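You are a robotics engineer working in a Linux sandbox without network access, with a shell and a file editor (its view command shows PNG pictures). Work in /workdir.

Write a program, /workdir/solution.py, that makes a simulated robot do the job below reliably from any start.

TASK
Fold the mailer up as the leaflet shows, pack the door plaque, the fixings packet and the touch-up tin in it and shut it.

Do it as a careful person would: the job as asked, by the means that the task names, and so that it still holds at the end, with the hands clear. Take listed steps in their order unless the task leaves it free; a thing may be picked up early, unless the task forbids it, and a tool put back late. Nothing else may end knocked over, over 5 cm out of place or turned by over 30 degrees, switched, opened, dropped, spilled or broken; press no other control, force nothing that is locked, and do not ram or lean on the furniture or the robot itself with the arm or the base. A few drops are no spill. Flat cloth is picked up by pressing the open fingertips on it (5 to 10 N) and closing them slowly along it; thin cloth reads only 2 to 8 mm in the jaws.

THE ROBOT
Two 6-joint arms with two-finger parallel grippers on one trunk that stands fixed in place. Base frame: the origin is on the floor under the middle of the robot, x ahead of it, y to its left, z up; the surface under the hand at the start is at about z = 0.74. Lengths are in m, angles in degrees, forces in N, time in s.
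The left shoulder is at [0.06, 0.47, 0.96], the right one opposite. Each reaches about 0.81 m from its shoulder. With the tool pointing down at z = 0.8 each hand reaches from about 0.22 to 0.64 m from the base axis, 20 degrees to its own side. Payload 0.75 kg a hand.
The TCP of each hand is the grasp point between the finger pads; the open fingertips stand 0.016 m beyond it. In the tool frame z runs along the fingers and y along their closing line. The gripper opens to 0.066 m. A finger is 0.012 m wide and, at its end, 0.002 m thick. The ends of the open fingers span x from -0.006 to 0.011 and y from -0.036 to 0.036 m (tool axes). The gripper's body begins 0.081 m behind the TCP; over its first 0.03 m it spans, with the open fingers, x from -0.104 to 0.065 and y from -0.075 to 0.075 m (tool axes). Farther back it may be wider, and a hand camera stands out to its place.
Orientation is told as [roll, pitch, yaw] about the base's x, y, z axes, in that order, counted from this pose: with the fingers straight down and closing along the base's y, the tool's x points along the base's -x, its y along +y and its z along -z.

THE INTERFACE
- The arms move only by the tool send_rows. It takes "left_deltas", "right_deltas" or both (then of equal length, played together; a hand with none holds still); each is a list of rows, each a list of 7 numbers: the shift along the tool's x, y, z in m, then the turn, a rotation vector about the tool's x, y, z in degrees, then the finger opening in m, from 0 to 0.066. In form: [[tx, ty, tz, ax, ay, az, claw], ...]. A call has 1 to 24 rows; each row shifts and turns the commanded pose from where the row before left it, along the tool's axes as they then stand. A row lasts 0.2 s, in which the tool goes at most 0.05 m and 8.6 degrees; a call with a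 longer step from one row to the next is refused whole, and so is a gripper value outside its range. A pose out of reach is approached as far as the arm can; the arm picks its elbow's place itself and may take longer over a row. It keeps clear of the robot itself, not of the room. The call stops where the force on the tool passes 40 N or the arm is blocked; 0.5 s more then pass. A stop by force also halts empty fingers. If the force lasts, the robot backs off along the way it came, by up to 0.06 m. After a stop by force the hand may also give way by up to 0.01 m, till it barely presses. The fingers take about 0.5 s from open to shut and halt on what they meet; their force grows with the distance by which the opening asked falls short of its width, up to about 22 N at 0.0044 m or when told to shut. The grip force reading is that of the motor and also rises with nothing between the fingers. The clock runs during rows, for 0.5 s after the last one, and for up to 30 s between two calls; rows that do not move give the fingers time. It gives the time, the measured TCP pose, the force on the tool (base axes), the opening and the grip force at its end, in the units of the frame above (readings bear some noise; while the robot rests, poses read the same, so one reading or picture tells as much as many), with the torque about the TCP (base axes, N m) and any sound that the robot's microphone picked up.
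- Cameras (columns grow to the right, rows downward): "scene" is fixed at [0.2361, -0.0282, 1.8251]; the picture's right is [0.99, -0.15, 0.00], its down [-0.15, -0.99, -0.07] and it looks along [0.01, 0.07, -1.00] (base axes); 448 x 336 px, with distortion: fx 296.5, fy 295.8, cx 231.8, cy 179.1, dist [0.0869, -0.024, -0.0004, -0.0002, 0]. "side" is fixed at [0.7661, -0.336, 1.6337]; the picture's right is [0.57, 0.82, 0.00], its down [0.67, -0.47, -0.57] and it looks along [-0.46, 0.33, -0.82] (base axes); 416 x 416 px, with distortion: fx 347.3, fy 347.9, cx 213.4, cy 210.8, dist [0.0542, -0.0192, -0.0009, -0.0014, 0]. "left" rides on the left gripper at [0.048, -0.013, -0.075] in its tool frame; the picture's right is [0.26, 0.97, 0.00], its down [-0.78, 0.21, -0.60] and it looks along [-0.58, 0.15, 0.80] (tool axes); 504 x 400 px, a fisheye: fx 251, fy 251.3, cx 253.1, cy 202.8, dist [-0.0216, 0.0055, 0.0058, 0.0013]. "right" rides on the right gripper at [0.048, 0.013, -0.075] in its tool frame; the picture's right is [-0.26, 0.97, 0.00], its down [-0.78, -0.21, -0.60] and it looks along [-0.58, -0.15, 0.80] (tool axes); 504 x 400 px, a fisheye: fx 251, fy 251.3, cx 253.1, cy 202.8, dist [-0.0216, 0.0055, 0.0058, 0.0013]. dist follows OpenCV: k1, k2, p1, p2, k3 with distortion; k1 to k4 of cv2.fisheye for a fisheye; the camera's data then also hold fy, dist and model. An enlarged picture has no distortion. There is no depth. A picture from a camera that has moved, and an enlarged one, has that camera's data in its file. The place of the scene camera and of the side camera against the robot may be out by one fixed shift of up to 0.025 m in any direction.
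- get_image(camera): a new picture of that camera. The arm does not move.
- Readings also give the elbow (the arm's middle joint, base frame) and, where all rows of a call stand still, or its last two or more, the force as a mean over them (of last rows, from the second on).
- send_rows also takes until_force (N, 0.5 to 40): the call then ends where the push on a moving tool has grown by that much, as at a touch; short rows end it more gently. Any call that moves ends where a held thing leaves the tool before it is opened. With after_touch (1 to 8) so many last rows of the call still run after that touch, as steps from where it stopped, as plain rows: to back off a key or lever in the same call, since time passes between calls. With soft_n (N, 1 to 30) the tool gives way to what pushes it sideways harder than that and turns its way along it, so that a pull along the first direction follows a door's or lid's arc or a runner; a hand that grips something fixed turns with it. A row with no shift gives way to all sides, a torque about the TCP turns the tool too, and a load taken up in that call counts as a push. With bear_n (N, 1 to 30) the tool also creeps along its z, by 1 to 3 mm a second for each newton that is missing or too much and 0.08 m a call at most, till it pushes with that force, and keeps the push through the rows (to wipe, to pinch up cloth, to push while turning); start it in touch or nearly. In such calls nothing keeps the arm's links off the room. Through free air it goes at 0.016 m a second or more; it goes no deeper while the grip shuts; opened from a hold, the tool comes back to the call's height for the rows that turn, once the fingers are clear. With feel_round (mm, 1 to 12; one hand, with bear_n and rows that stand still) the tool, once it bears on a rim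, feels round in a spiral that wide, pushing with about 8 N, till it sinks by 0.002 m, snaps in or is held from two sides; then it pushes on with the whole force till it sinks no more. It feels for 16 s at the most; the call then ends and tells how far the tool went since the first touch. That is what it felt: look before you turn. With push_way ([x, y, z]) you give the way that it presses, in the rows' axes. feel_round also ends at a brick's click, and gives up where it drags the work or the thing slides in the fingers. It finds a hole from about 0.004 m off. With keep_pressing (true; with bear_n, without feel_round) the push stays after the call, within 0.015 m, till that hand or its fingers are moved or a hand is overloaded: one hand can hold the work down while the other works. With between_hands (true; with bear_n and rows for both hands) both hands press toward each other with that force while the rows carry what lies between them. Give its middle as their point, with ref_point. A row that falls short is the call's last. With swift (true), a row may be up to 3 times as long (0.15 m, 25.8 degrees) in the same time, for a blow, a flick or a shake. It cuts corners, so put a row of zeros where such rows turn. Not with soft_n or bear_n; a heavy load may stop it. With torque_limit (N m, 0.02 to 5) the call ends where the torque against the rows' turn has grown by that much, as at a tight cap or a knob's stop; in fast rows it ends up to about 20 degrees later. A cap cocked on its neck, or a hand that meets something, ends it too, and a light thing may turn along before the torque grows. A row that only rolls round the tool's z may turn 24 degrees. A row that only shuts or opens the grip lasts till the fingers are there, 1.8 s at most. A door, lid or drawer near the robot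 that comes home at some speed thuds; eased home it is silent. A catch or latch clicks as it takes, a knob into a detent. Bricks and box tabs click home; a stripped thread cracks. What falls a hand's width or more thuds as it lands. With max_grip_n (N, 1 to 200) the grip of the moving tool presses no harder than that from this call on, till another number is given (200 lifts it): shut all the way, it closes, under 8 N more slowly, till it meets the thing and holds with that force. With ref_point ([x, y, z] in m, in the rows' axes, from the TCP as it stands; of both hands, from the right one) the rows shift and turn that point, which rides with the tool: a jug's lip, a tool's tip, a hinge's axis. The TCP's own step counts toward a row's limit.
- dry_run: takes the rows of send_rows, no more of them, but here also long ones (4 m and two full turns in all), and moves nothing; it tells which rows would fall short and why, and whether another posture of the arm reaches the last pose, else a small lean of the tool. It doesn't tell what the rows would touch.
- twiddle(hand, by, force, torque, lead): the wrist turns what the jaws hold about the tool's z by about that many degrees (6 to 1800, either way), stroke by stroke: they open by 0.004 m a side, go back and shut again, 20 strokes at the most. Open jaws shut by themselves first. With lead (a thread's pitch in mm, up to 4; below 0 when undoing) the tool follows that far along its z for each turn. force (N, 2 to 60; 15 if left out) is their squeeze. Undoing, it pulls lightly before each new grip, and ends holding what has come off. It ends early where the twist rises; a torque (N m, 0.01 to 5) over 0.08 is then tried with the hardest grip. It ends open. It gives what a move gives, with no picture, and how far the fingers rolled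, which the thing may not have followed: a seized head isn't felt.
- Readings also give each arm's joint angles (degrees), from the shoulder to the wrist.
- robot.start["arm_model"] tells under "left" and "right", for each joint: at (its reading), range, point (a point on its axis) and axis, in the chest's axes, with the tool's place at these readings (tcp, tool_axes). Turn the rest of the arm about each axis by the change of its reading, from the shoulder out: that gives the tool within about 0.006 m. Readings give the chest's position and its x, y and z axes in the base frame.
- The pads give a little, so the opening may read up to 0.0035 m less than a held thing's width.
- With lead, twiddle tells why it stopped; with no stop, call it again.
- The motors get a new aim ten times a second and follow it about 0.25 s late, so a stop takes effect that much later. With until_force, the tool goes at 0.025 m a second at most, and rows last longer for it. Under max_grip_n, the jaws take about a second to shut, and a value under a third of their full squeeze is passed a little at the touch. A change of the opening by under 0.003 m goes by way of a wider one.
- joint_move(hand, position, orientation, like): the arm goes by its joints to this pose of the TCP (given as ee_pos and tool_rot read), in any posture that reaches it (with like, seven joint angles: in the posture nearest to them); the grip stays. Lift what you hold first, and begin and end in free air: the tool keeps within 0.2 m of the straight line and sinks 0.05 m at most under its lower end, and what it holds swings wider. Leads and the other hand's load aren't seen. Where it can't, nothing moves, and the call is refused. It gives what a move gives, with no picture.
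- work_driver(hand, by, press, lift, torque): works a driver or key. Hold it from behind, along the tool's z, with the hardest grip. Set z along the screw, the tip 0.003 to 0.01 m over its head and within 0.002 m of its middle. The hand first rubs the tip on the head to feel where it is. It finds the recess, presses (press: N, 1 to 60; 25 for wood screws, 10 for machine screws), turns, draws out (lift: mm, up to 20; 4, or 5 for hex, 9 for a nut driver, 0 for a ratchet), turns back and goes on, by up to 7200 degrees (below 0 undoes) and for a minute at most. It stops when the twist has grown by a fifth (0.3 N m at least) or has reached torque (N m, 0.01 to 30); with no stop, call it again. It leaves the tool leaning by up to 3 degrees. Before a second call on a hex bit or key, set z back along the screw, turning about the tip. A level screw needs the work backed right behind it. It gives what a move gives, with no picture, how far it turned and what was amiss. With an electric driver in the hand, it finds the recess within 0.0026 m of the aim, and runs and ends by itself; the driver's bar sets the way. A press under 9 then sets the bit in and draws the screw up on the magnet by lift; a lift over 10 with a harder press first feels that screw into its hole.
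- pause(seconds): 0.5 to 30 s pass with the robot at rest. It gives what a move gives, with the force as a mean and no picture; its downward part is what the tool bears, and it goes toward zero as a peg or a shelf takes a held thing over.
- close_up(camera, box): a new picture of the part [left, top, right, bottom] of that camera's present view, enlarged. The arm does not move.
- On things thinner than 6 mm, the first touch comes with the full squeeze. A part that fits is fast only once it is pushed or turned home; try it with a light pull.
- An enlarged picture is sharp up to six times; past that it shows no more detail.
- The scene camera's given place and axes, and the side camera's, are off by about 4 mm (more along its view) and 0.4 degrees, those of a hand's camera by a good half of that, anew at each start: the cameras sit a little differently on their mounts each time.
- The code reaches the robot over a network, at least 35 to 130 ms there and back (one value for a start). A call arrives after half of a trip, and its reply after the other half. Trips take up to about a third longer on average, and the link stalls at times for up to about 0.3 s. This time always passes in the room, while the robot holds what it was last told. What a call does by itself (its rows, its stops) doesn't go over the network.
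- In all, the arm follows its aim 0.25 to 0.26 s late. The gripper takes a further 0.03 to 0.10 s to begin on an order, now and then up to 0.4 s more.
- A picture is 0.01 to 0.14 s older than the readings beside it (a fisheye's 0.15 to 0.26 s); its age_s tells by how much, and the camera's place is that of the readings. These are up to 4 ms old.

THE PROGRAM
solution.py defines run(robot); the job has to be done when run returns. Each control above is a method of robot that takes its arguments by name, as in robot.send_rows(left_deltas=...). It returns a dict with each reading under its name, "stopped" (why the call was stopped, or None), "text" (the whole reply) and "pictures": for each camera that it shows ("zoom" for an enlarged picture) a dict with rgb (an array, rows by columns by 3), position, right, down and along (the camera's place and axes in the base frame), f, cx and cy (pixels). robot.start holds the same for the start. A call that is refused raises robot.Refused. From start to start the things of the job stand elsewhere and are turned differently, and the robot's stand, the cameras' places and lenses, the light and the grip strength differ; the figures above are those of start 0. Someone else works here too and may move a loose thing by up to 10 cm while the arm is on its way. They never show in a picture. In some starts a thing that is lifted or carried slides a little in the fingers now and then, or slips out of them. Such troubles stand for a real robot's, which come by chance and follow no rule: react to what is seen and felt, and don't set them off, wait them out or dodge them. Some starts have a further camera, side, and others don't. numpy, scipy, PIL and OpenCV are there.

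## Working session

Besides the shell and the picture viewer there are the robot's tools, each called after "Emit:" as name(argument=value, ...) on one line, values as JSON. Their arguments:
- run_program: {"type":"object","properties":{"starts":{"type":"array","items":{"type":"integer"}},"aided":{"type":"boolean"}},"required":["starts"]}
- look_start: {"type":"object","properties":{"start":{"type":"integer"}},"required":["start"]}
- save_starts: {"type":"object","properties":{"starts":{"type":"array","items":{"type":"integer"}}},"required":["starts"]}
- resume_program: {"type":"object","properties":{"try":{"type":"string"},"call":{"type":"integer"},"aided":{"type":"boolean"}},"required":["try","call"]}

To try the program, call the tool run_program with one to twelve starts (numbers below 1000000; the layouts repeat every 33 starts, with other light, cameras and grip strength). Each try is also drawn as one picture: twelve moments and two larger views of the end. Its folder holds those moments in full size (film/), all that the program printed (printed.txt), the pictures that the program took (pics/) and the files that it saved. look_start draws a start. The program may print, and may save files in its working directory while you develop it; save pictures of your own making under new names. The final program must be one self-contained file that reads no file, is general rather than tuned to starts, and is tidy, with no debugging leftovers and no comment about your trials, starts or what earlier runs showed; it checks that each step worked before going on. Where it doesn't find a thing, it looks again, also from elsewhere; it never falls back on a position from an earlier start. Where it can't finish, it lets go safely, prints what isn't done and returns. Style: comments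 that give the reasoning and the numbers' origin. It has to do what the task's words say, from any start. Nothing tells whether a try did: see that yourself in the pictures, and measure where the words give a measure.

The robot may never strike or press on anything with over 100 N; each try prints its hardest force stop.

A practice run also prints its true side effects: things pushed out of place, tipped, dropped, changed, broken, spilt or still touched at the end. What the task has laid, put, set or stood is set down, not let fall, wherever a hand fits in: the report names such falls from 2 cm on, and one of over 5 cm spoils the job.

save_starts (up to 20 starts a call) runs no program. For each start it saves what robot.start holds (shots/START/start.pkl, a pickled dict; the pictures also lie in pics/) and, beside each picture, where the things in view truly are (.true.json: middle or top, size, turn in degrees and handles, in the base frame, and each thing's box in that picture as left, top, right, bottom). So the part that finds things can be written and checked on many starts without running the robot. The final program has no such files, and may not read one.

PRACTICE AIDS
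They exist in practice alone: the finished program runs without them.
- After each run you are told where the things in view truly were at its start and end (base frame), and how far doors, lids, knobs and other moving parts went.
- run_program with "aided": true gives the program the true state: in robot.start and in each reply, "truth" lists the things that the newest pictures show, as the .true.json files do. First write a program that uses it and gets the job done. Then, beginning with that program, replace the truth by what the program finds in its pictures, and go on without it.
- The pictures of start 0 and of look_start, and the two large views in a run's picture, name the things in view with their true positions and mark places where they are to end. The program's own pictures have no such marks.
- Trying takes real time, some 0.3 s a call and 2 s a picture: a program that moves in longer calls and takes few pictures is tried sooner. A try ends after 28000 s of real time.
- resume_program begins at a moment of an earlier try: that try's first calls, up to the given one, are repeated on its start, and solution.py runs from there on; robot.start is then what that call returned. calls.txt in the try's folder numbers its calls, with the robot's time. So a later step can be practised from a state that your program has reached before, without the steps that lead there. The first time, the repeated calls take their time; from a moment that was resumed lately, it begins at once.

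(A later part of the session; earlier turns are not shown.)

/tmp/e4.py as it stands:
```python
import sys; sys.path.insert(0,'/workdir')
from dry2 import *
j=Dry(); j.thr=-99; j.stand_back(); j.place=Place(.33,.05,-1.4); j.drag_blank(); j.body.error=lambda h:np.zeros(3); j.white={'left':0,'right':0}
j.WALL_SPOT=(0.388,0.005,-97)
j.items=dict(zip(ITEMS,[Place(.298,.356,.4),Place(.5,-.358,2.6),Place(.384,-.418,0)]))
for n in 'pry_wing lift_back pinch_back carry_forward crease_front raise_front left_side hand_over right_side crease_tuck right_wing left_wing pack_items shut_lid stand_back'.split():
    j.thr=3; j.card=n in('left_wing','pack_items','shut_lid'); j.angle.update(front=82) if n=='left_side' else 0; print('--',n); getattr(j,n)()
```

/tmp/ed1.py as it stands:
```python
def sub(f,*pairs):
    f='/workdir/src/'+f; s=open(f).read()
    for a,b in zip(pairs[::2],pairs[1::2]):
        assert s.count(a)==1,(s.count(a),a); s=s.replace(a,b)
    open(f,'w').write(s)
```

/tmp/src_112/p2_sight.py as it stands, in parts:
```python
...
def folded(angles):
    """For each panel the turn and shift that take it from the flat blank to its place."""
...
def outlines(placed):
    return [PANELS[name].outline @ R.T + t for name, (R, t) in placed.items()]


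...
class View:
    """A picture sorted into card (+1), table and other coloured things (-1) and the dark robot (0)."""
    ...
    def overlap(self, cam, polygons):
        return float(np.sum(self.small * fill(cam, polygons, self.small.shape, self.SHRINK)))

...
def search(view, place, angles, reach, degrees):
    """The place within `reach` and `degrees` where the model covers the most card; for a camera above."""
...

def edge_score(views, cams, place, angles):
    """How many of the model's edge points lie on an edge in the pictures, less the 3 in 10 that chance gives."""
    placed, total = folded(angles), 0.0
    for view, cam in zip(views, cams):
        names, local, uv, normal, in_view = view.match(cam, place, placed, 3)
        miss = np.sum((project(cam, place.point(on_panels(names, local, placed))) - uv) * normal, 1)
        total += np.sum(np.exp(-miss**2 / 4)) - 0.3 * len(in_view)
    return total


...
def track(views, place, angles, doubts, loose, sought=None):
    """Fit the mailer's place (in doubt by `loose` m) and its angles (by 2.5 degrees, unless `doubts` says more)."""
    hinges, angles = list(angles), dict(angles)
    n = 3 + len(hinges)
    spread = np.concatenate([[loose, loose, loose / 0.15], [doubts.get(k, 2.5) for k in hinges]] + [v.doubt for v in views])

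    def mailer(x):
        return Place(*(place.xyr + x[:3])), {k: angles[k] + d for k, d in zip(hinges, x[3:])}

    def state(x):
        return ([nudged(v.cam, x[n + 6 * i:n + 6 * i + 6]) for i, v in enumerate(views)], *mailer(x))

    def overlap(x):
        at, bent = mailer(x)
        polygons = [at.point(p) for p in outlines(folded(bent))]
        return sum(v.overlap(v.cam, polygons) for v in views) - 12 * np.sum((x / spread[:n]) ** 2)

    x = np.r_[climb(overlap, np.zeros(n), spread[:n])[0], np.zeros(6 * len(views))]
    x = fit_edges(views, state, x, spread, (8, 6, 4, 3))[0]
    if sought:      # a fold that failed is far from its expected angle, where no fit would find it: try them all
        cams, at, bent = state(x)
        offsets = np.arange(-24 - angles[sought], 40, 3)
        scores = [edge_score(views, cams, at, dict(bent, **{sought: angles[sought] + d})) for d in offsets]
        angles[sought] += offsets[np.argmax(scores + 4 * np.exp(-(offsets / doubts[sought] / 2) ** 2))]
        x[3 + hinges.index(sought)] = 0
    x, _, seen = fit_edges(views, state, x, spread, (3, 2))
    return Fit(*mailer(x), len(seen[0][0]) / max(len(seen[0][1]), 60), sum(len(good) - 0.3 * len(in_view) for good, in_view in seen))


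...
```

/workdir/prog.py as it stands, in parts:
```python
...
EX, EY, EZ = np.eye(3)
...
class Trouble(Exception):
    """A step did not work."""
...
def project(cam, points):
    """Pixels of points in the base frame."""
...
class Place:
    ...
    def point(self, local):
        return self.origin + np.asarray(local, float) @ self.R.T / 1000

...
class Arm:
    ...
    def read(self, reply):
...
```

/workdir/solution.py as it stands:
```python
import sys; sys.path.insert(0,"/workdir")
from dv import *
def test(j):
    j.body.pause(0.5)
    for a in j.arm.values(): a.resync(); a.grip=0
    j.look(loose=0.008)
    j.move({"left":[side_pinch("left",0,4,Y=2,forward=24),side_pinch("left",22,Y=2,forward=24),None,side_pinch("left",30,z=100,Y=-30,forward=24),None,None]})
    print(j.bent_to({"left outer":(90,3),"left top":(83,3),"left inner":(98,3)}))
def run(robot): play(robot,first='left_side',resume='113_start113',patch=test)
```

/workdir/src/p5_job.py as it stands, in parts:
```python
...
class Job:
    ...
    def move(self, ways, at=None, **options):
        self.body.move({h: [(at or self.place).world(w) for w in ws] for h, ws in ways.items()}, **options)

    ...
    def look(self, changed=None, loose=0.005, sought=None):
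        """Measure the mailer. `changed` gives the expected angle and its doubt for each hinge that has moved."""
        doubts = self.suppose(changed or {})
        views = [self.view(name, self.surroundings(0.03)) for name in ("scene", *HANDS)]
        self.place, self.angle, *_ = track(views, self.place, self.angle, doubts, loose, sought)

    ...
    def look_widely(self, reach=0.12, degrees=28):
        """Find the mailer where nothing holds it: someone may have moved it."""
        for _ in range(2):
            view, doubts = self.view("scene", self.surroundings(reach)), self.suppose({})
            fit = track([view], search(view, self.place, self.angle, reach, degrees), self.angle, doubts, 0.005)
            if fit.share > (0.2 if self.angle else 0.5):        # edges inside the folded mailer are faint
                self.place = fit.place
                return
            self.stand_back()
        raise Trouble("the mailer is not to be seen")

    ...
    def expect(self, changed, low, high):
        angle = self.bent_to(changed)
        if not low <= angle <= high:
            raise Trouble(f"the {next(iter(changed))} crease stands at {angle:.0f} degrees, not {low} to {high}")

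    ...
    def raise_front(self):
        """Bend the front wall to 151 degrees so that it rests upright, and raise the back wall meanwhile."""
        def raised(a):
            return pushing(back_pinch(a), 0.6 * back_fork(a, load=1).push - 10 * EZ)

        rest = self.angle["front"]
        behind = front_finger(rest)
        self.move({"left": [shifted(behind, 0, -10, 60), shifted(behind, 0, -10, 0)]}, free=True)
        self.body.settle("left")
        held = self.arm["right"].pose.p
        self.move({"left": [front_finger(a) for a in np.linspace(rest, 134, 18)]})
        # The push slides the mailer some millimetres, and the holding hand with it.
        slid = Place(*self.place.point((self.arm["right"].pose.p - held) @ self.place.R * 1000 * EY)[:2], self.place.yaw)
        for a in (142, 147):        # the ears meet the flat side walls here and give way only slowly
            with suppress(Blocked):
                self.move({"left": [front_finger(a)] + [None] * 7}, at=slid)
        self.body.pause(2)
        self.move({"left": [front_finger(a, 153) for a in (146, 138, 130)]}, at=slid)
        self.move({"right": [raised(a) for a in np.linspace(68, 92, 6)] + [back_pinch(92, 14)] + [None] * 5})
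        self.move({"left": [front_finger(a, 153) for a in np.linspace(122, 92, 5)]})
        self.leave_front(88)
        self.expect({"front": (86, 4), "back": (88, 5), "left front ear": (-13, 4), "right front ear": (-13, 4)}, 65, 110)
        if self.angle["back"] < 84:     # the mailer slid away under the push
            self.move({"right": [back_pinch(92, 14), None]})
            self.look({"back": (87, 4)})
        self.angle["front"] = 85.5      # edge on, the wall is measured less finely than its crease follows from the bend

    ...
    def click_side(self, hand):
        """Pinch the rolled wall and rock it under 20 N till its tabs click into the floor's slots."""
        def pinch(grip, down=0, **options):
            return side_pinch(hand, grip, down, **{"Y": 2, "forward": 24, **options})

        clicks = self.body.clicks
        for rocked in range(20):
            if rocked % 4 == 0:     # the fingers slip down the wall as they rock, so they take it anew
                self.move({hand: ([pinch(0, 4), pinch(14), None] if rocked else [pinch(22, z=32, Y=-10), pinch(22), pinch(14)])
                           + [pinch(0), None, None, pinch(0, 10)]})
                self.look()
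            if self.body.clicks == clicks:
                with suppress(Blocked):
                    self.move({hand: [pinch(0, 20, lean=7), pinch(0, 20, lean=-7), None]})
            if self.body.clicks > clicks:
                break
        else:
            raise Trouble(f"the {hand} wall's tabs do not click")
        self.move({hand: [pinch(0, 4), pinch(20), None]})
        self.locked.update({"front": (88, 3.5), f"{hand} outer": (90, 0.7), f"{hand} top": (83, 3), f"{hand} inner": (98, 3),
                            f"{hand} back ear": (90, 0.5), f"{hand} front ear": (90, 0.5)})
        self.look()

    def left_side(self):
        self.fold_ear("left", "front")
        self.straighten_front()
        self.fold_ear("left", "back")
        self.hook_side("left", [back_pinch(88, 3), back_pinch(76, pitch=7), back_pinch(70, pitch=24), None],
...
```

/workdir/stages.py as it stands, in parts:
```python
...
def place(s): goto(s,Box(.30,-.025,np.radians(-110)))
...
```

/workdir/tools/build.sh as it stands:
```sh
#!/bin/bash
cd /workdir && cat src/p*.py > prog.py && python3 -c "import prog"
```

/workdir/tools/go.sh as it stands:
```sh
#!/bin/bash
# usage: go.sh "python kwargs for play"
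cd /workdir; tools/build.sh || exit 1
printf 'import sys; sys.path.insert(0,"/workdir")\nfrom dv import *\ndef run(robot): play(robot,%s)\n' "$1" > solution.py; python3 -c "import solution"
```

```bash
cd /workdir; cp -r src /tmp/src_113; python3 - <<'E'
exec(open('/tmp/ed1.py').read())
sub('p2_sight.py',
'''def edge_score(views, cams, place, angles):
    """How many of the model's edge points lie on an edge in the pictures, less the 3 in 10 that chance gives."""
    placed, total = folded(angles), 0.0
''','''def evidence(views, cams, place, angles):
    """How many of the model's edge points lie on an edge in the pictures, less the 3 in 10 that chance gives.

    Shade hides edges, so each 160 square mm of card that the model covers in the first view counts as a point too.
    """
    placed = folded(angles)
    pixels_per_mm = View.SHRINK * np.linalg.norm(np.diff(project(cams[0], place.point([0 * EX, EX])), axis=0))
    total = views[0].overlap(cams[0], [place.point(p) for p in outlines(placed)]) / pixels_per_mm**2 / 160
''',
'scores = [edge_score(views','scores = [evidence(views',
'np.argmax(scores + 4 * np.exp','np.argmax(scores + 5 * np.exp')
sub('p5_job.py',
'''            fit = track([view], search(view, self.place, self.angle, reach, degrees), self.angle, doubts, 0.005)
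''','''            guesses = (self.place, search(view, self.place, self.angle, reach, degrees))       # shade can mislead the search
            fit = max((track([view], at, self.angle, doubts, 0.005) for at in guesses), key=lambda fit: fit.score)
''',
'for rocked in range(20):','for rocked in range(12):',
'''        else:
            raise Trouble(f"the {hand} wall's tabs do not click")
''','',
'''f"{hand} front ear": (90, 0.5)})
        self.look()
''','''f"{hand} front ear": (90, 0.5)})
        if self.body.clicks == clicks:      # a click between two calls is not heard; but without it the wall springs open
            self.move({hand: [pinch(30, z=100, Y=-30)]})
            self.expect({f"{hand} outer": (90, 3)}, 85, 95)
            self.move({hand: [pinch(22)]})
        self.look()
''',
'Bend the front wall to 151 degrees','Bend the front wall to 150 degrees')
E
tools/build.sh; python3 /tmp/e4.py 2>&1 | tail -8; cat dv.py | head -150; for r in runs/11[1-3]_start*; do grep -c . $r/log.txt >/dev/null; done; cat /tmp/g2.py
```

```text
tuck_in:1855 n=3 Llid=0@0 Ltuck=0@0
tuck_in:1855 n=3 Llid=0@0 Ltuck=0@0
tuck_in:1855 n=3 Llid=0@0 Ltuck=0@0
tuck_in:1861 n=7 Llid=0@0 Ltuck=0@0
tuck_in:1864 n=6 Lforce=-1@3 Llid=0@0 Ltuck=0@0 Rforce=2@3
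tuck_in:1866 n=6 Llid=0@0 Ltuck=0@0 Lforce=1@0
tuck_in:1868 n=10 Llid=0@0 Ltuck=0@0 Lforce=2@0
-- stand_back
"""development wrapper: logs estimates against the truth, saves pictures and checkpoints"""
import sys,os,glob,pickle,time,traceback,inspect; sys.path.insert(0,'/workdir')
import prog
from prog import *
np.set_printoptions(precision=1,suppress=True,linewidth=220)
NAME={'front wall':'front','back wall':'back','lid':'lid','tuck flap':'tuck'}
for h in HANDS:
    for a,b in(('outer wall','outer'),('wall top','top'),('inner wall','inner'),('back ear','back ear'),('front ear','front ear'),('lid wing','wing')): NAME[f'{h} {a}']=f'{h} {b}'
def short(k): return k if ' ' not in k else k[0].upper()+''.join(w[0] for w in k.split()[1:])
LOC=pickle.load(open('/workdir/cache/loc.pkl','rb'))
OLD={'front':'front','back':'back','lid':'lid','tuck':'tuck'}
for h,n in(('left','L'),('right','R')):
    for a,b in(('outer','outer'),('top','top'),('inner','inner'),('back ear','earB'),('front ear','earF'),('wing','wing')): OLD[f'{h} {a}']=b+n
def tang(T): return {NAME[n[7:]]:t['now'] for n,t in T.items() if 'now' in t}
def tplace(T,last):
    now=tang(T); F=folded(dict(last,**now)); A,W=[],[]
    if 'mailer' in T: A.append([0,0]); W.append(T['mailer']['centre'][:2])
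    for n,t in T.items():
        if 'now' not in t: continue
        k=NAME[n[7:]]; j=k; ok=True
        while PANELS[j].parent: ok&=j in now; j=PANELS[j].parent
        if ok:
            for p,w in zip(LOC[OLD[k]],(t['centre'],t['pivot'])): A.append((F[k][0]@p+F[k][1])[:2]); W.append(w[:2])
    if not A or (len(A)<=3 and 'mailer' not in T): return None
    A=np.array(A)/1000; W=np.array(W); a,w=A-A.mean(0),W-W.mean(0)
    yaw=np.arctan2(np.sum(a[:,0]*w[:,1]-a[:,1]*w[:,0]),np.sum(a*w)) if len(A)>3 else np.radians(T['mailer']['yaw'])
    return Place(*(W.mean(0)-rot([0,0,yaw])[:2,:2]@A.mean(0)),yaw)
class Spy:
    def __init__(s,robot,n=0): s.__dict__.update(r=robot,n=n,start=robot.start,Refused=robot.Refused,T={},reply=None,wall={},now=0)
    def __getattr__(s,k):
        f=getattr(s.r,k)
        def g(**a):
            s.n+=1; t=time.time(); r=s.reply=f(**a); s.wall[k]=s.wall.get(k,0)+time.time()-t
            s.now=r.get('time',s.now)
            if k in('get_image','close_up'): s.T.update({t['name']:t for t in r.get('truth',[])})
            x=[l[:110] for l in r['text'].split('\n') if l.startswith(('stopped','heard')) or 'out of reach' in l]
            if x: print('   >>',where(),s.now,x)
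            s.live={t['name']:t for t in r.get('truth',[])}
            return r
        return g
def where():
    f=[x for x in inspect.stack(0) if x.filename.endswith('prog.py') and x.function not in('move','travel','send','go_on','<lambda>','<listcomp>','look','view','picture','look_widely','look_at_lid','settle','pause','bent_to','expect','guarded','suppose')]
    return f'{f[0].function}:{f[0].lineno}' if f else ''
def pack_cam(c): return dict(c,rgb=cv2.imencode('.png',c['rgb'])[1])
def unpack_cam(c): return dict(c,rgb=cv2.imdecode(c['rgb'],1))
VERBOSE={}
_take=Body.take
def take(b,reply):
    _take(b,reply); j=VERBOSE.get('job'); w=where()
    if j and any(w.startswith(k) for k in VERBOSE['in']):
        o=f'    {w} {reply["time"]:.0f}s'
        for h,a in b.arm.items():
            if h[0].upper() in VERBOSE['hands']:
                p,g=j.place.own(a.pose),j.place.own(a.goal); f=VERBOSE['finger']
                tip=p.p+p.R@(1000*TIP+[0,f*p.grip*500,0])
                o+=f' {h[0].upper()}{np.round(tip,1)} e{ints(p.p-g.p)} g{p.grip*1000:.1f} F{ints(np.array(reply[h+"_wrist_force"])@j.place.R)}'
        now=tang(b.robot.live); m=b.robot.live.get('mailer',{})
        print(o,' '.join(f'{short(k)}={v:g}' for k,v in now.items() if short(k) in VERBOSE['keys']),f't{m["tilt"]}' if m.get('tilt') else '',(ints(np.array(m['centre'][:2])*1000)+str(m['yaw'])) if m else '')
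    return reply
Body.take=take
FITS=[]
_track=prog.track
def track_(*a,**k):
    f=_track(*a,**k); FITS.append(f'sh{f.share:.2f}/{f.score:.0f}'+(f'@{f.angles["lid"]:.0f},{f.angles.get("tuck",0):.0f}' if 'lid' in a[3] else '')); return f
prog.track=track_
class Dev(Job):
    def look_at_lid(s,*g):
        s.robot.T.clear(); prior=(s.place,dict(s.angle),dict(lid=0,tuck=0),g); Job.look_at_lid(s,*g); s.record('lid',prior,3)
    def bring_lid_forward(s): Job.bring_lid_forward(s); save(s,'bring_lid_forward')
    use_truth=False; count=0; gauge=None; last={}; keep=True
    def picture(s,name,around=None):
        c=Job.picture(s,name,around); s.pics=getattr(s,'pics',[])[-3:]+[(name,pack_cam(c))]; return c
    def truth(s):
        T=s.robot.T; s.last=dict(s.last,**tang(T)); p=tplace(T,s.last)
        if p is None: return None
        if s.gauge is None: return p
        a,b=s.gauge; return Place(*b.point(a.local(p.origin))[:2],p.yaw+b.yaw-a.yaw)
    def record(s,kind,prior,n):
        s.count+=1; p=s.truth(); now=tang(s.robot.T); o=f'#{s.count} {where()} {s.robot.now:.0f}s'
        if p:
            o+=f' moved{ints(np.r_[prior[0].local(p.origin)[:2],np.degrees(p.yaw-prior[0].yaw)])} err{np.r_[p.local(s.place.origin)[:2],np.degrees(s.place.yaw-p.yaw)]}'
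            t=s.robot.T.get('mailer',{}).get('tilt'); o+=f' TILT{t}' if t else ''
            ch=prior[2] or {}
            o+=' '+' '.join(f'{short(k)}={v:.0f}({s.angle.get(k,0)-v:+.0f})' for k,v in now.items() if k in ch or abs(s.angle.get(k,0)-v)>5 or abs(v-prior[1].get(k,0))>5)
            if s.keep: pickle.dump(dict(kind=kind,where=where(),prior=prior,pics=s.pics[-n:],place=p,angles=dict(s.last),now=now,tilt=t,white=getattr(s,'white',None),arms={h:(a.q,a.opening,a.pose) for h,a in s.arm.items()}),open(f'look{s.count:03d}.pkl','wb'))
            if s.use_truth and s.gauge:
                s.place=p; s.angle=dict(s.angle,**{k:v for k,v in now.items() if k in s.angle})
        else:
            o+=f' at{ints(s.place.xyr*[1000,1000,57.3])} '+' '.join(f'{short(k)}={s.angle[k]:.0f}' for k in prior[2] or {})
            if s.keep: pickle.dump(dict(kind=kind,where=where(),prior=prior,pics=s.pics[-n:],place=s.place,angles=dict(s.angle),now={},tilt=0,white=getattr(s,'white',None)),open(f'look{s.count:03d}.pkl','wb'))
        print(o,' '.join(FITS)); FITS.clear()
    def look(s,changed=None,**k):
        s.robot.T.clear(); prior=(s.place,dict(s.angle),changed,k); Job.look(s,changed,**k); s.record('look',prior,len(k.get('cameras','abc')))
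    def look_widely(s,*a):
        s.robot.T.clear(); prior=(s.place,dict(s.angle),None,a); r=Job.look_widely(s,*a); s.record('wide',prior,1); return r
    def calibrate(s):
        ok=Job.calibrate(s); s.gauge=None; p=s.truth()
        if ok:
            print('gauge',p and (s.place.xyr-p.xyr)*[1000,1000,57.3],'scene',s.fixed['scene'][1]*np.repeat([57.3,1000],3))
            for h,a in s.arm.items(): print(' ',h,np.degrees(a.errors[:6]),a.errors[6:9]*1e3)
            s.gauge=p and (p,s.place)
        return ok
    def spot_item(s,item,views,*a,**k):
        r=Job.spot_item(s,item,views,*a,**k); t=s.robot.T.get(item.name); e=''; s.count+=1; p=None
        if t and s.gauge:
            g,b=s.gauge; p=Place(*b.point(g.local(np.array(t['centre'])))[:2],np.radians(t['yaw'])+b.yaw-g.yaw)
            if r[0]: e=(r[0].xyr-p.xyr)*[1000,1000,57.3]; e[2]=(e[2]+90)%180-90 if item.length>46 else 0
        if s.keep: pickle.dump(dict(kind='item',item=item,args=a,pics=s.pics[-1:],place=s.place,angles=dict(s.angle),truth=p,white=getattr(s,'white',None)),open(f'item{s.count:03d}.pkl','wb'))
        print(f'#{s.count}',item.name[-6:],s.pics[-1][0],r[0] and ints(r[0].xyr*[1000,1000,57.3]),f'{r[1]:.2f}',e); return r
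def ints(v): return str(np.round(v).astype(int).tolist()).replace(' ','')
def save(j,name):
    spy=j.robot; j.robot=j.body.robot=None; pickle.dump((j,spy.n,spy.start),open(f'ck_{name}.pkl','wb')); j.robot=j.body.robot=spy; print(f'== {name} {spy.n}')
def whites(resume):
    if not resume: return {}
    d=[pickle.load(open(f,'rb')) for f in sorted(glob.glob('/workdir/runs/%s*/look*.pkl'%resume))]; d=[x for x in d if x['kind']=='look'][0]
    return {n:View(unpack_cam(c),d['place'],d['angles'],(0,0)).white for n,c in d['pics'] if n in HANDS}
def play(robot,first=None,last=None,resume=None,use_truth=False,verbose='',hands='LR',finger=0,keys='',patch=None):
    names=' '.join(n for _,n in STEPS).split(); out=sys.stdout; sys.stdout=open('log.txt','w',1); end='ok'
    if resume:
        j,n,start=pickle.load(open(glob.glob('/workdir/runs/%s*/ck_%s.pkl'%(resume if isinstance(resume,str) else '%03d_'%resume,first))[0],'rb')); j.robot=j.body.robot=Spy(robot,n); j.robot.start=start; names=names[names.index(first.replace('bring_lid_forward','pack_items'))+1:]
    else: j=Dev(Spy(robot))
    j.white=getattr(j,'white',None) or whites(resume); j.carrying=getattr(j,'carrying',None); j.body.just_moved=True
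    j.use_truth=use_truth; t=time.time(); VERBOSE.update({'job':j,'in':verbose.split(),'hands':hands,'finger':finger,'keys':keys.split()})
    if patch: sys.stdout=out; return patch(j)
    try:
        for n in names:
            getattr(j,n)(); save(j,n)
            if n==last: break
    except Exception as e:
        end=f'FAILED in {n}: {e!r}'; print('FAILED',repr(e)); print(''.join(traceback.format_tb(e.__traceback__)[1:5]))
        for c in('scene',)+HANDS: j.picture(c,j.surroundings(.08))
    print('wall',round(time.time()-t),{k:round(v) for k,v in j.robot.wall.items()})

    sys.stdout=out; print(end)
import re,sys
# usage: run function hand keys [from to]
run,fn,hand,keys=sys.argv[1:5]; a,b=(int(sys.argv[5]),int(sys.argv[6])) if len(sys.argv)>5 else (0,999)
out=[]
for l in open(f'/workdir/runs/{run}/log.txt'):
    if not re.search(fn,l): continue
    if l.startswith(('#','   >>','==','FAILED')): out.append(l.strip()[:170]); continue
    m=re.match(r'\s+\w+:(\d+) (\d+)s',l)
    if not m: continue
    o=m[1][-3:]
    for h in hand:
        x=re.search(h+r'\[([^]]*)\] e(\[[^]]*\]) g([\d.]+) F(\[[^]]*\])',l)
        o+=' '+h+','.join(f'{float(v):.0f}' for v in x[1].split())+' e'+x[2][1:-1]+(' g'+x[3] if 'g' in keys.split() else '')+(' F'+x[4][1:-1] if 'F' in keys.split() else '')
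    for k in keys.split():
        x=re.search(r'\s'+k+r'=(-?[\d.]+)',l)
        if x: o+=f' {k[:3]}{float(x[1]):.0f}'
    x=re.search(r' (t\d+)? ?\[(-?\d+,-?\d+)\](-?\d+)\.\d$',l.rstrip())
    if x: o+=f' {x[1] or ""} @{x[2]},{x[3]}'
    out.append(o)
print('\n'.join(out[a:b]))
```

```bash
cd /workdir; tools/go.sh "use_truth=False,verbose='fold_ear bring_lid tuck_in click_side raise_front straighten spread crease_tuck',keys='back front lid tuck Rw Lw Lfe Rfe Lbe Rbe'"
```

```text
(no output)
```

Emit:
run_program(starts=[112,114,115,116,117,121,127,129,130,103,110,118], aided=true)

```text
start 112: the program ran to its end; ended at 671 s after 433 calls; force stops 5, the hardest at 45 N; side effects: none; picture: runs/115_start112/film.png
truly, at the start (base frame, m): mailer middle [0.296, -0.059, 0.741], turned -70.0 degrees; door plaque middle [0.328, 0.351, 0.748], turned 98.0 degrees; mailer inside top [0.3, -0.057, 0.743], turned -70.0 degrees; fixings packet middle [0.34, -0.402, 0.748], turned 178.0 degrees; touch-up tin middle [0.418, -0.345, 0.748], turned 165.0 degrees; mailer left back ear middle [0.337, 0.078, 0.741], turned to 0.0 degrees (shut 90.0, open 0.0); mailer back wall middle [0.377, -0.029, 0.741], turned to -0.0 degrees (shut 90.0, open 0.0); mailer left lid wing middle [0.421, 0.1, 0.741], turned to 0.0 degrees (shut 90.0, open 0.0); mailer left outer wall middle [0.253, 0.06, 0.741], turned to -0.0 degrees (shut 90.0, open 0.0); mailer lid middle [0.457, 0.0, 0.741], turned to -0.0 degrees (shut 90.0, open 0.0); mailer left wall top middle [0.24, 0.093, 0.741], turned to 0.0 degrees (shut 90.0, open 0.0); mailer left inner wall middle [0.228, 0.126, 0.741], turned to 0.0 degrees (shut 90.0, open 0.0); mailer left front ear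 middle [0.177, 0.019, 0.741], turned to -0.0 degrees (shut 90.0, open 0.0); mailer tuck flap middle [0.533, 0.028, 0.741], turned to -0.0 degrees (shut 90.0, open 0.0); mailer front wall middle [0.215, -0.088, 0.741], turned to 0.0 degrees (shut 90.0, open 0.0); mailer right back ear middle [0.415, -0.136, 0.741], turned to 0.0 degrees (shut 90.0, open 0.0)
truly, at the end (base frame, m): mailer middle [0.358, -0.001, 0.741], turned -84.0 degrees; door plaque middle [0.357, 0.003, 0.751], turned 96.0 degrees; mailer inside top [0.362, -0.001, 0.743], turned -84.0 degrees; fixings packet middle [0.359, 0.034, 0.767], turned -88.0 degrees; touch-up tin middle [0.365, -0.038, 0.767], turned -8.0 degrees; mailer left wall top middle [0.349, 0.089, 0.807], turned to 87.3 degrees (shut 90.0, open 0.0); mailer right wall top middle [0.367, -0.091, 0.807], turned to 90.1 degrees (shut 90.0, open 0.0); mailer right front ear middle [0.333, -0.094, 0.775], turned to 89.4 degrees (shut 90.0, open 0.0); mailer left front ear middle [0.316, 0.085, 0.775], turned to 89.4 degrees (shut 90.0, open 0.0); mailer left outer wall middle [0.348, 0.092, 0.774], turned to 89.5 degrees (shut 90.0, open 0.0); mailer right outer wall middle [0.367, -0.094, 0.774], turned to 89.5 degrees (shut 90.0, open 0.0); mailer left inner wall middle [0.349, 0.085, 0.775], turned to 92.0 degrees (shut 90.0, open 0.0); mailer right inner wall middle [0.366, -0.087, 0.775], turned to 89.2 degrees (shut 90.0, open 0.0); mailer left lid wing middle [0.358, 0.08, 0.78], turned to 93.6 degrees (shut 90.0, open 0.0); mailer left back ear middle [0.381, 0.092, 0.775], turned to 89.4 degrees (shut 90.0, open 0.0); mailer right lid wing middle [0.374, -0.082, 0.78], turned to 90.4 degrees (shut 90.0, open 0.0)
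truly, parts that move: mailer left back ear turns from 90 (shut) to 0 (open) degrees: 0 at the start, 0 to 161.9 on the way, 89.4 at the end; mailer back wall turns from 90 (shut) to 0 (open) degrees: -0 at the start, -0 to 95.6 on the way, 85 at the end; mailer left lid wing turns from 90 (shut) to 0 (open) degrees: 0 at the start, 0 to 167.5 on the way, 93.6 at the end; mailer left outer wall turns from 90 (shut) to 0 (open) degrees: -0 at the start, -6.2 to 90.4 on the way, 89.5 at the end; mailer lid turns from 90 (shut) to 0 (open) degrees: -0 at the start, -49.1 to 98.6 on the way, 97.5 at the end; mailer left wall top turns from 90 (shut) to 0 (open) degrees: 0 at the start, 0 to 99.4 on the way, 87.3 at the end; mailer left inner wall turns from 90 (shut) to 0 (open) degrees: 0 at the start, 0 to 110.5 on the way, 92 at the end; mailer left front ear turns from 90 (shut) to 0 (open) degrees: -0 at the start, -35.3 to 158.2 on the way, 89.4 at the end
ok

start 114: the program ran to its end; ended at 687 s after 417 calls; force stops 1, the hardest at 42 N; side effects: none; picture: runs/115_start114/film.png
truly, at the start (base frame, m): mailer middle [0.339, 0.04, 0.741], turned -73.0 degrees; door plaque middle [0.372, 0.342, 0.748], turned -175.0 degrees; mailer inside top [0.343, 0.041, 0.743], turned -73.0 degrees; fixings packet middle [0.551, -0.226, 0.748], turned -176.0 degrees; touch-up tin middle [0.285, -0.321, 0.748], turned 10.0 degrees; mailer left back ear middle [0.387, 0.174, 0.741], turned to 0.0 degrees (shut 90.0, open 0.0); mailer left outer wall middle [0.302, 0.161, 0.741], turned to -0.0 degrees (shut 90.0, open 0.0); mailer left wall top middle [0.291, 0.195, 0.741], turned to 0.0 degrees (shut 90.0, open 0.0); mailer left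 lid wing middle [0.472, 0.192, 0.741], turned to 0.0 degrees (shut 90.0, open 0.0); mailer left inner wall middle [0.281, 0.229, 0.741], turned to 0.0 degrees (shut 90.0, open 0.0); mailer back wall middle [0.422, 0.066, 0.741], turned to -0.0 degrees (shut 90.0, open 0.0); mailer lid middle [0.503, 0.09, 0.741], turned to -0.0 degrees (shut 90.0, open 0.0); mailer left front ear middle [0.224, 0.124, 0.741], turned to -0.0 degrees (shut 90.0, open 0.0); mailer right front ear middle [0.291, -0.094, 0.741], turned to -0.0 degrees (shut 90.0, open 0.0); mailer right wall top middle [0.386, -0.115, 0.741], turned to 0.0 degrees (shut 90.0, open 0.0); mailer right inner wall middle [0.397, -0.148, 0.741], turned to 0.0 degrees (shut 90.0, open 0.0)
truly, at the end (base frame, m): mailer middle [0.363, 0.005, 0.741], turned -89.0 degrees; door plaque middle [0.364, 0.009, 0.751], turned 91.0 degrees; mailer inside top [0.367, 0.005, 0.743], turned -89.0 degrees; fixings packet middle [0.356, 0.034, 0.767], turned -89.0 degrees; touch-up tin middle [0.364, -0.031, 0.767], turned 151.0 degrees; mailer left wall top middle [0.362, 0.095, 0.807], turned to 85.3 degrees (shut 90.0, open 0.0); mailer left front ear middle [0.33, 0.095, 0.774], turned to 89.4 degrees (shut 90.0, open 0.0); mailer left outer wall middle [0.362, 0.098, 0.774], turned to 89.5 degrees (shut 90.0, open 0.0); mailer right wall top middle [0.365, -0.085, 0.807], turned to 89.3 degrees (shut 90.0, open 0.0); mailer left inner wall middle [0.362, 0.091, 0.775], turned to 94.1 degrees (shut 90.0, open 0.0); mailer left lid wing middle [0.371, 0.085, 0.78], turned to 93.9 degrees (shut 90.0, open 0.0); mailer left back ear middle [0.396, 0.095, 0.775], turned to 89.4 degrees (shut 90.0, open 0.0); mailer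 right front ear middle [0.332, -0.086, 0.774], turned to 89.4 degrees (shut 90.0, open 0.0); mailer right outer wall middle [0.365, -0.089, 0.774], turned to 89.5 degrees (shut 90.0, open 0.0); mailer right inner wall middle [0.365, -0.082, 0.775], turned to 90.0 degrees (shut 90.0, open 0.0); mailer right lid wing middle [0.373, -0.075, 0.78], turned to 94.1 degrees (shut 90.0, open 0.0)
truly, parts that move: mailer left back ear turns from 90 (shut) to 0 (open) degrees: 0 at the start, 0 to 154.8 on the way, 89.4 at the end; mailer left outer wall turns from 90 (shut) to 0 (open) degrees: -0 at the start, -0 to 90.4 on the way, 89.5 at the end; mailer left wall top turns from 90 (shut) to 0 (open) degrees: 0 at the start, 0 to 99.2 on the way, 85.3 at the end; mailer left lid wing turns from 90 (shut) to 0 (open) degrees: 0 at the start, -0.7 to 167.1 on the way, 93.9 at the end; mailer left inner wall turns from 90 (shut) to 0 (open) degrees: 0 at the start, -0.1 to 106.8 on the way, 94.1 at the end; mailer back wall turns from 90 (shut) to 0 (open) degrees: -0 at the start, -0 to 89.3 on the way, 84.5 at the end; mailer lid turns from 90 (shut) to 0 (open) degrees: -0 at the start, -52.9 to 98.1 on the way, 98 at the end; mailer left front ear turns from 90 (shut) to 0 (open) degrees: -0 at the start, -37.7 to 162.1 on the way, 89.4 at the end
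ok

start 115: the program ran to its end; ended at 639 s after 415 calls; force stops 1, the hardest at 40 N; side effects: none; picture: runs/115_start115/film.png
truly, at the start (base frame, m): mailer middle [0.334, -0.074, 0.741], turned -113.0 degrees; door plaque middle [0.453, 0.284, 0.748], turned 144.0 degrees; mailer inside top [0.338, -0.075, 0.743], turned -113.0 degrees; fixings packet middle [0.378, -0.303, 0.748], turned 30.0 degrees; touch-up tin middle [0.542, -0.332, 0.748], turned -131.0 degrees; mailer left outer wall middle [0.383, 0.042, 0.741], turned to -0.0 degrees (shut 90.0, open 0.0); mailer left front ear middle [0.3, 0.064, 0.741], turned to -0.0 degrees (shut 90.0, open 0.0); mailer left wall top middle [0.397, 0.076, 0.741], turned to 0.0 degrees (shut 90.0, open 0.0); mailer left inner wall middle [0.411, 0.108, 0.741], turned to 0.0 degrees (shut 90.0, open 0.0); mailer right lid wing middle [0.451, -0.238, 0.741], turned to 0.0 degrees (shut 90.0, open 0.0); mailer left back ear middle [0.457, -0.002, 0.741], turned to 0.0 degrees (shut 90.0, open 0.0); mailer front wall middle [0.255, -0.04, 0.741], turned to 0.0 degrees (shut 90.0, open 0.0); mailer right back ear middle [0.369, -0.212, 0.741], turned to 0.0 degrees (shut 90.0, open 0.0); mailer back wall middle [0.414, -0.107, 0.741], turned to -0.0 degrees (shut 90.0, open 0.0); mailer tuck flap middle [0.567, -0.172, 0.741], turned to -0.0 degrees (shut 90.0, open 0.0); mailer left lid wing middle [0.533, -0.042, 0.741], turned to 0.0 degrees (shut 90.0, open 0.0)
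truly, at the end (base frame, m): mailer middle [0.362, 0.007, 0.741], turned -86.0 degrees; door plaque middle [0.362, 0.011, 0.751], turned 94.0 degrees; mailer inside top [0.366, 0.007, 0.743], turned -86.0 degrees; fixings packet middle [0.359, 0.041, 0.767], turned 94.0 degrees; touch-up tin middle [0.367, -0.029, 0.767], turned 34.0 degrees; mailer left wall top middle [0.355, 0.097, 0.807], turned to 84.2 degrees (shut 90.0, open 0.0); mailer right wall top middle [0.368, -0.083, 0.807], turned to 88.6 degrees (shut 90.0, open 0.0); mailer left front ear middle [0.323, 0.094, 0.774], turned to 89.4 degrees (shut 90.0, open 0.0); mailer left outer wall middle [0.355, 0.1, 0.774], turned to 89.6 degrees (shut 90.0, open 0.0); mailer left inner wall middle [0.355, 0.093, 0.775], turned to 95.1 degrees (shut 90.0, open 0.0); mailer left lid wing middle [0.364, 0.088, 0.78], turned to 93.2 degrees (shut 90.0, open 0.0); mailer right front ear middle [0.336, -0.085, 0.774], turned to 89.4 degrees (shut 90.0, open 0.0); mailer left back ear middle [0.388, 0.099, 0.775], turned to 89.4 degrees (shut 90.0, open 0.0); mailer right outer wall middle [0.368, -0.086, 0.774], turned to 89.5 degrees (shut 90.0, open 0.0); mailer right inner wall middle [0.368, -0.079, 0.775], turned to 90.8 degrees (shut 90.0, open 0.0); mailer right lid wing middle [0.376, -0.074, 0.78], turned to 91.1 degrees (shut 90.0, open 0.0)
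truly, parts that move: mailer left outer wall turns from 90 (shut) to 0 (open) degrees: -0 at the start, -0 to 90.4 on the way, 89.6 at the end; mailer left front ear turns from 90 (shut) to 0 (open) degrees: -0 at the start, -33.8 to 160 on the way, 89.4 at the end; mailer left wall top turns from 90 (shut) to 0 (open) degrees: 0 at the start, 0 to 98.3 on the way, 84.2 at the end; mailer left inner wall turns from 90 (shut) to 0 (open) degrees: 0 at the start, 0 to 108.5 on the way, 95.1 at the end; mailer right lid wing turns from 90 (shut) to 0 (open) degrees: 0 at the start, -0.9 to 163.1 on the way, 91.1 at the end; mailer left back ear turns from 90 (shut) to 0 (open) degrees: 0 at the start, 0 to 158.7 on the way, 89.4 at the end; mailer front wall turns from 90 (shut) to 0 (open) degrees: 0 at the start, 0 to 150.2 on the way, 86.4 at the end; mailer right back ear turns from 90 (shut) to 0 (open) degrees: 0 at the start, 0 to 156.9 on the way, 89.4 at the end
ok

start 116: the program ran to its end; ended at 702 s after 460 calls; force stops 5, the hardest at 40 N; side effects: none; picture: runs/115_start116/film.png
truly, at the start (base frame, m): mailer middle [0.341, -0.031, 0.741], turned -83.0 degrees; door plaque middle [0.524, 0.26, 0.748], turned 60.0 degrees; mailer inside top [0.345, -0.031, 0.743], turned -83.0 degrees; fixings packet middle [0.558, -0.198, 0.748], turned -167.0 degrees; touch-up tin middle [0.342, -0.34, 0.748], turned -84.0 degrees; mailer left outer wall middle [0.325, 0.094, 0.741], turned to -0.0 degrees (shut 90.0, open 0.0); mailer left wall top middle [0.32, 0.129, 0.741], turned to 0.0 degrees (shut 90.0, open 0.0); mailer left inner wall middle [0.316, 0.164, 0.741], turned to 0.0 degrees (shut 90.0, open 0.0);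 mailer left back ear middle [0.411, 0.093, 0.741], turned to 0.0 degrees (shut 90.0, open 0.0); mailer left front ear middle [0.242, 0.071, 0.741], turned to -0.0 degrees (shut 90.0, open 0.0); mailer right inner wall middle [0.366, -0.227, 0.741], turned to 0.0 degrees (shut 90.0, open 0.0); mailer right wall top middle [0.362, -0.192, 0.741], turned to 0.0 degrees (shut 90.0, open 0.0); mailer back wall middle [0.427, -0.02, 0.741], turned to -0.0 degrees (shut 90.0, open 0.0); mailer front wall middle [0.255, -0.042, 0.741], turned to 0.0 degrees (shut 90.0, open 0.0); mailer left lid wing middle [0.497, 0.096, 0.741], turned to 0.0 degrees (shut 90.0, open 0.0); mailer right outer wall middle [0.357, -0.156, 0.741], turned to -0.0 degrees (shut 90.0, open 0.0)
truly, at the end (base frame, m): mailer middle [0.355, 0.006, 0.741], turned -89.0 degrees; door plaque middle [0.35, 0.003, 0.751], turned -89.0 degrees; mailer inside top [0.359, 0.006, 0.743], turned -89.0 degrees; fixings packet middle [0.352, 0.037, 0.767], turned -89.0 degrees; touch-up tin middle [0.361, -0.029, 0.767], turned 81.0 degrees; mailer left wall top middle [0.353, 0.096, 0.807], turned to 84.0 degrees (shut 90.0, open 0.0); mailer right wall top middle [0.357, -0.085, 0.807], turned to 87.5 degrees (shut 90.0, open 0.0); mailer left front ear middle [0.319, 0.095, 0.775], turned to 89.4 degrees (shut 90.0, open 0.0); mailer left outer wall middle [0.353, 0.099, 0.774], turned to 89.5 degrees (shut 90.0, open 0.0); mailer left inner wall middle [0.353, 0.092, 0.775], turned to 95.4 degrees (shut 90.0, open 0.0); mailer right front ear middle [0.323, -0.085, 0.775], turned to 89.4 degrees (shut 90.0, open 0.0); mailer left lid wing middle [0.362, 0.086, 0.78], turned to 94.9 degrees (shut 90.0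, open 0.0); mailer left back ear middle [0.386, 0.097, 0.775], turned to 89.4 degrees (shut 90.0, open 0.0); mailer right outer wall middle [0.357, -0.088, 0.774], turned to 89.5 degrees (shut 90.0, open 0.0); mailer right inner wall middle [0.357, -0.081, 0.775], turned to 91.8 degrees (shut 90.0, open 0.0); mailer right lid wing middle [0.365, -0.075, 0.78], turned to 92.1 degrees (shut 90.0, open 0.0)
truly, parts that move: mailer left outer wall turns from 90 (shut) to 0 (open) degrees: -0 at the start, -6.4 to 90.4 on the way, 89.5 at the end; mailer left wall top turns from 90 (shut) to 0 (open) degrees: 0 at the start, 0 to 99.4 on the way, 84 at the end; mailer left inner wall turns from 90 (shut) to 0 (open) degrees: 0 at the start, 0 to 109.9 on the way, 95.4 at the end; mailer left back ear turns from 90 (shut) to 0 (open) degrees: 0 at the start, 0 to 158.9 on the way, 89.4 at the end; mailer left front ear turns from 90 (shut) to 0 (open) degrees: -0 at the start, -34.1 to 157.2 on the way, 89.4 at the end; mailer right inner wall turns from 90 (shut) to 0 (open) degrees: 0 at the start, 0 to 105.1 on the way, 91.8 at the end; mailer right wall top turns from 90 (shut) to 0 (open) degrees: 0 at the start, 0 to 91 on the way, 87.5 at the end; mailer back wall turns from 90 (shut) to 0 (open) degrees: -0 at the start, -0 to 93.7 on the way, 84.7 at the end
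ok

start 117: the program ran to its end; ended at 651 s after 418 calls; force stops 1, the hardest at 40 N; side effects: none; picture: runs/115_start117/film.png
truly, at the start (base frame, m): mailer middle [0.293, -0.061, 0.741], turned -81.0 degrees; door plaque middle [0.53, 0.253, 0.748], turned -119.0 degrees; mailer inside top [0.297, -0.06, 0.743], turned -81.0 degrees; fixings packet middle [0.553, -0.357, 0.748], turned 67.0 degrees; touch-up tin middle [0.473, -0.274, 0.748], turned -152.0 degrees; mailer left back ear middle [0.359, 0.065, 0.741], turned to 0.0 degrees (shut 90.0, open 0.0); mailer left outer wall middle [0.273, 0.064, 0.741], turned to -0.0 degrees (shut 90.0, open 0.0); mailer left wall top middle [0.268, 0.099, 0.741], turned to 0.0 degrees (shut 90.0, open 0.0); mailer left inner wall middle [0.262, 0.134, 0.741], turned to 0.0 degrees (shut 90.0, open 0.0); mailer left lid wing middle [0.446, 0.07, 0.741], turned to 0.0 degrees (shut 90.0, open 0.0); mailer back wall middle [0.378, -0.047, 0.741], turned to -0.0 degrees (shut 90.0, open 0.0); mailer left front ear middle [0.191, 0.038, 0.741], turned to -0.0 degrees (shut 90.0, open 0.0); mailer lid middle [0.462, -0.034, 0.741], turned to -0.0 degrees (shut 90.0, open 0.0); mailer right inner wall middle [0.323, -0.256, 0.741], turned to 0.0 degrees (shut 90.0, open 0.0); mailer front wall middle [0.208, -0.074, 0.741], turned to -0.0 degrees (shut 90.0, open 0.0); mailer right wall top middle [0.318, -0.221, 0.741], turned to 0.0 degrees (shut 90.0, open 0.0)
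truly, at the end (base frame, m): mailer middle [0.359, 0.006, 0.741], turned -88.0 degrees; door plaque middle [0.357, 0.004, 0.751], turned 92.0 degrees; mailer inside top [0.363, 0.006, 0.743], turned -88.0 degrees; fixings packet middle [0.357, 0.042, 0.767], turned 91.0 degrees; touch-up tin middle [0.363, -0.028, 0.767], turned 10.0 degrees; mailer left wall top middle [0.356, 0.097, 0.807], turned to 85.8 degrees (shut 90.0, open 0.0); mailer right wall top middle [0.361, -0.084, 0.807], turned to 78.9 degrees (shut 90.0, open 0.0); mailer left front ear middle [0.322, 0.095, 0.775], turned to 89.5 degrees (shut 90.0, open 0.0); mailer right front ear middle [0.327, -0.085, 0.775], turned to 89.6 degrees (shut 90.0, open 0.0); mailer left outer wall middle [0.356, 0.1, 0.774], turned to 89.6 degrees (shut 90.0, open 0.0); mailer left inner wall middle [0.356, 0.093, 0.775], turned to 93.6 degrees (shut 90.0, open 0.0); mailer left lid wing middle [0.358, 0.087, 0.78], turned to 93.6 degrees (shut 90.0, open 0.0); mailer right outer wall middle [0.361, -0.087, 0.774], turned to 89.7 degrees (shut 90.0, open 0.0); mailer right inner wall middle [0.361, -0.08, 0.776], turned to 100.3 degrees (shut 90.0, open 0.0); mailer left back ear middle [0.386, 0.097, 0.772], turned to 89.5 degrees (shut 90.0, open 0.0); mailer right lid wing middle [0.362, -0.074, 0.78], turned to 94.4 degrees (shut 90.0, open 0.0)
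truly, parts that move: mailer left back ear turns from 90 (shut) to 0 (open) degrees: 0 at the start, 0 to 158.3 on the way, 89.5 at the end; mailer left outer wall turns from 90 (shut) to 0 (open) degrees: -0 at the start, -0 to 90.4 on the way, 89.6 at the end; mailer left wall top turns from 90 (shut) to 0 (open) degrees: 0 at the start, 0 to 99.4 on the way, 85.8 at the end; mailer left inner wall turns from 90 (shut) to 0 (open) degrees: 0 at the start, 0 to 109.5 on the way, 93.6 at the end; mailer left lid wing turns from 90 (shut) to 0 (open) degrees: 0 at the start, -0.3 to 166.1 on the way, 93.6 at the end; mailer back wall turns from 90 (shut) to 0 (open) degrees: -0 at the start, -0 to 91.2 on the way, 91.2 at the end; mailer left front ear turns from 90 (shut) to 0 (open) degrees: -0 at the start, -33.3 to 161.9 on the way, 89.5 at the end; mailer lid turns from 90 (shut) to 0 (open) degrees: -0 at the start, -46 to 92.4 on the way, 91.3 at the end
ok

start 121: the program ran to its end; ended at 748 s after 462 calls; force stops 2, the hardest at 40 N; side effects: none; picture: runs/115_start121/film.png
truly, at the start (base frame, m): mailer middle [0.39, 0.137, 0.742], turned -88.0 degrees; door plaque middle [0.461, 0.418, 0.748], turned 144.0 degrees; mailer inside top [0.394, 0.138, 0.743], turned -88.0 degrees; fixings packet middle [0.317, -0.137, 0.748], turned -17.0 degrees; touch-up tin middle [0.597, -0.042, 0.748], turned 175.0 degrees; mailer right wall top middle [0.395, -0.024, 0.742], turned to 0.0 degrees (shut 90.0, open 0.0); mailer right outer wall middle [0.394, 0.011, 0.742], turned to -0.0 degrees (shut 90.0, open 0.0); mailer right inner wall middle [0.396, -0.06, 0.741], turned to 0.0 degrees (shut 90.0, open 0.0); mailer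 right front ear middle [0.308, 0.021, 0.742], turned to -0.0 degrees (shut 90.0, open 0.0); mailer right back ear middle [0.479, 0.026, 0.742], turned to -0.0 degrees (shut 90.0, open 0.0); mailer left inner wall middle [0.384, 0.334, 0.742], turned to 0.0 degrees (shut 90.0, open 0.0); mailer left wall top middle [0.385, 0.299, 0.742], turned to 0.0 degrees (shut 90.0, open 0.0); mailer front wall middle [0.304, 0.135, 0.742], turned to 0.0 degrees (shut 90.0, open 0.0); mailer left outer wall middle [0.386, 0.263, 0.742], turned to 0.0 degrees (shut 90.0, open 0.0); mailer left back ear middle [0.472, 0.254, 0.742], turned to 0.0 degrees (shut 90.0, open 0.0); mailer back wall middle [0.477, 0.14, 0.742], turned to 0.0 degrees (shut 90.0, open 0.0)
truly, at the end (base frame, m): mailer middle [0.361, 0.002, 0.741], turned -89.0 degrees; door plaque middle [0.358, -0.001, 0.751], turned 90.0 degrees; mailer inside top [0.365, 0.002, 0.743], turned -89.0 degrees; fixings packet middle [0.356, 0.031, 0.767], turned 91.0 degrees; touch-up tin middle [0.363, -0.035, 0.767], turned 7.0 degrees; mailer left wall top middle [0.361, 0.092, 0.806], turned to 93.2 degrees (shut 90.0, open 0.0); mailer right wall top middle [0.362, -0.089, 0.807], turned to 85.7 degrees (shut 90.0, open 0.0); mailer left front ear middle [0.327, 0.092, 0.775], turned to 89.4 degrees (shut 90.0, open 0.0); mailer left outer wall middle [0.361, 0.095, 0.774], turned to 89.5 degrees (shut 90.0, open 0.0); mailer right front ear middle [0.329, -0.089, 0.775], turned to 89.4 degrees (shut 90.0, open 0.0); name slat middle [0.31, -0.64, 0.761], turned -90.0 degrees; mailer left inner wall middle [0.361, 0.088, 0.774], turned to 86.2 degrees (shut 90.0, open 0.0); mailer right outer wall middle [0.362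, -0.092, 0.774], turned to 89.5 degrees (shut 90.0, open 0.0); mailer left lid wing middle [0.367, 0.082, 0.78], turned to 95.2 degrees (shut 90.0, open 0.0); name slat middle [0.352, -0.64, 0.761], turned -90.0 degrees; mailer right inner wall middle [0.362, -0.085, 0.775], turned to 93.7 degrees (shut 90.0, open 0.0)
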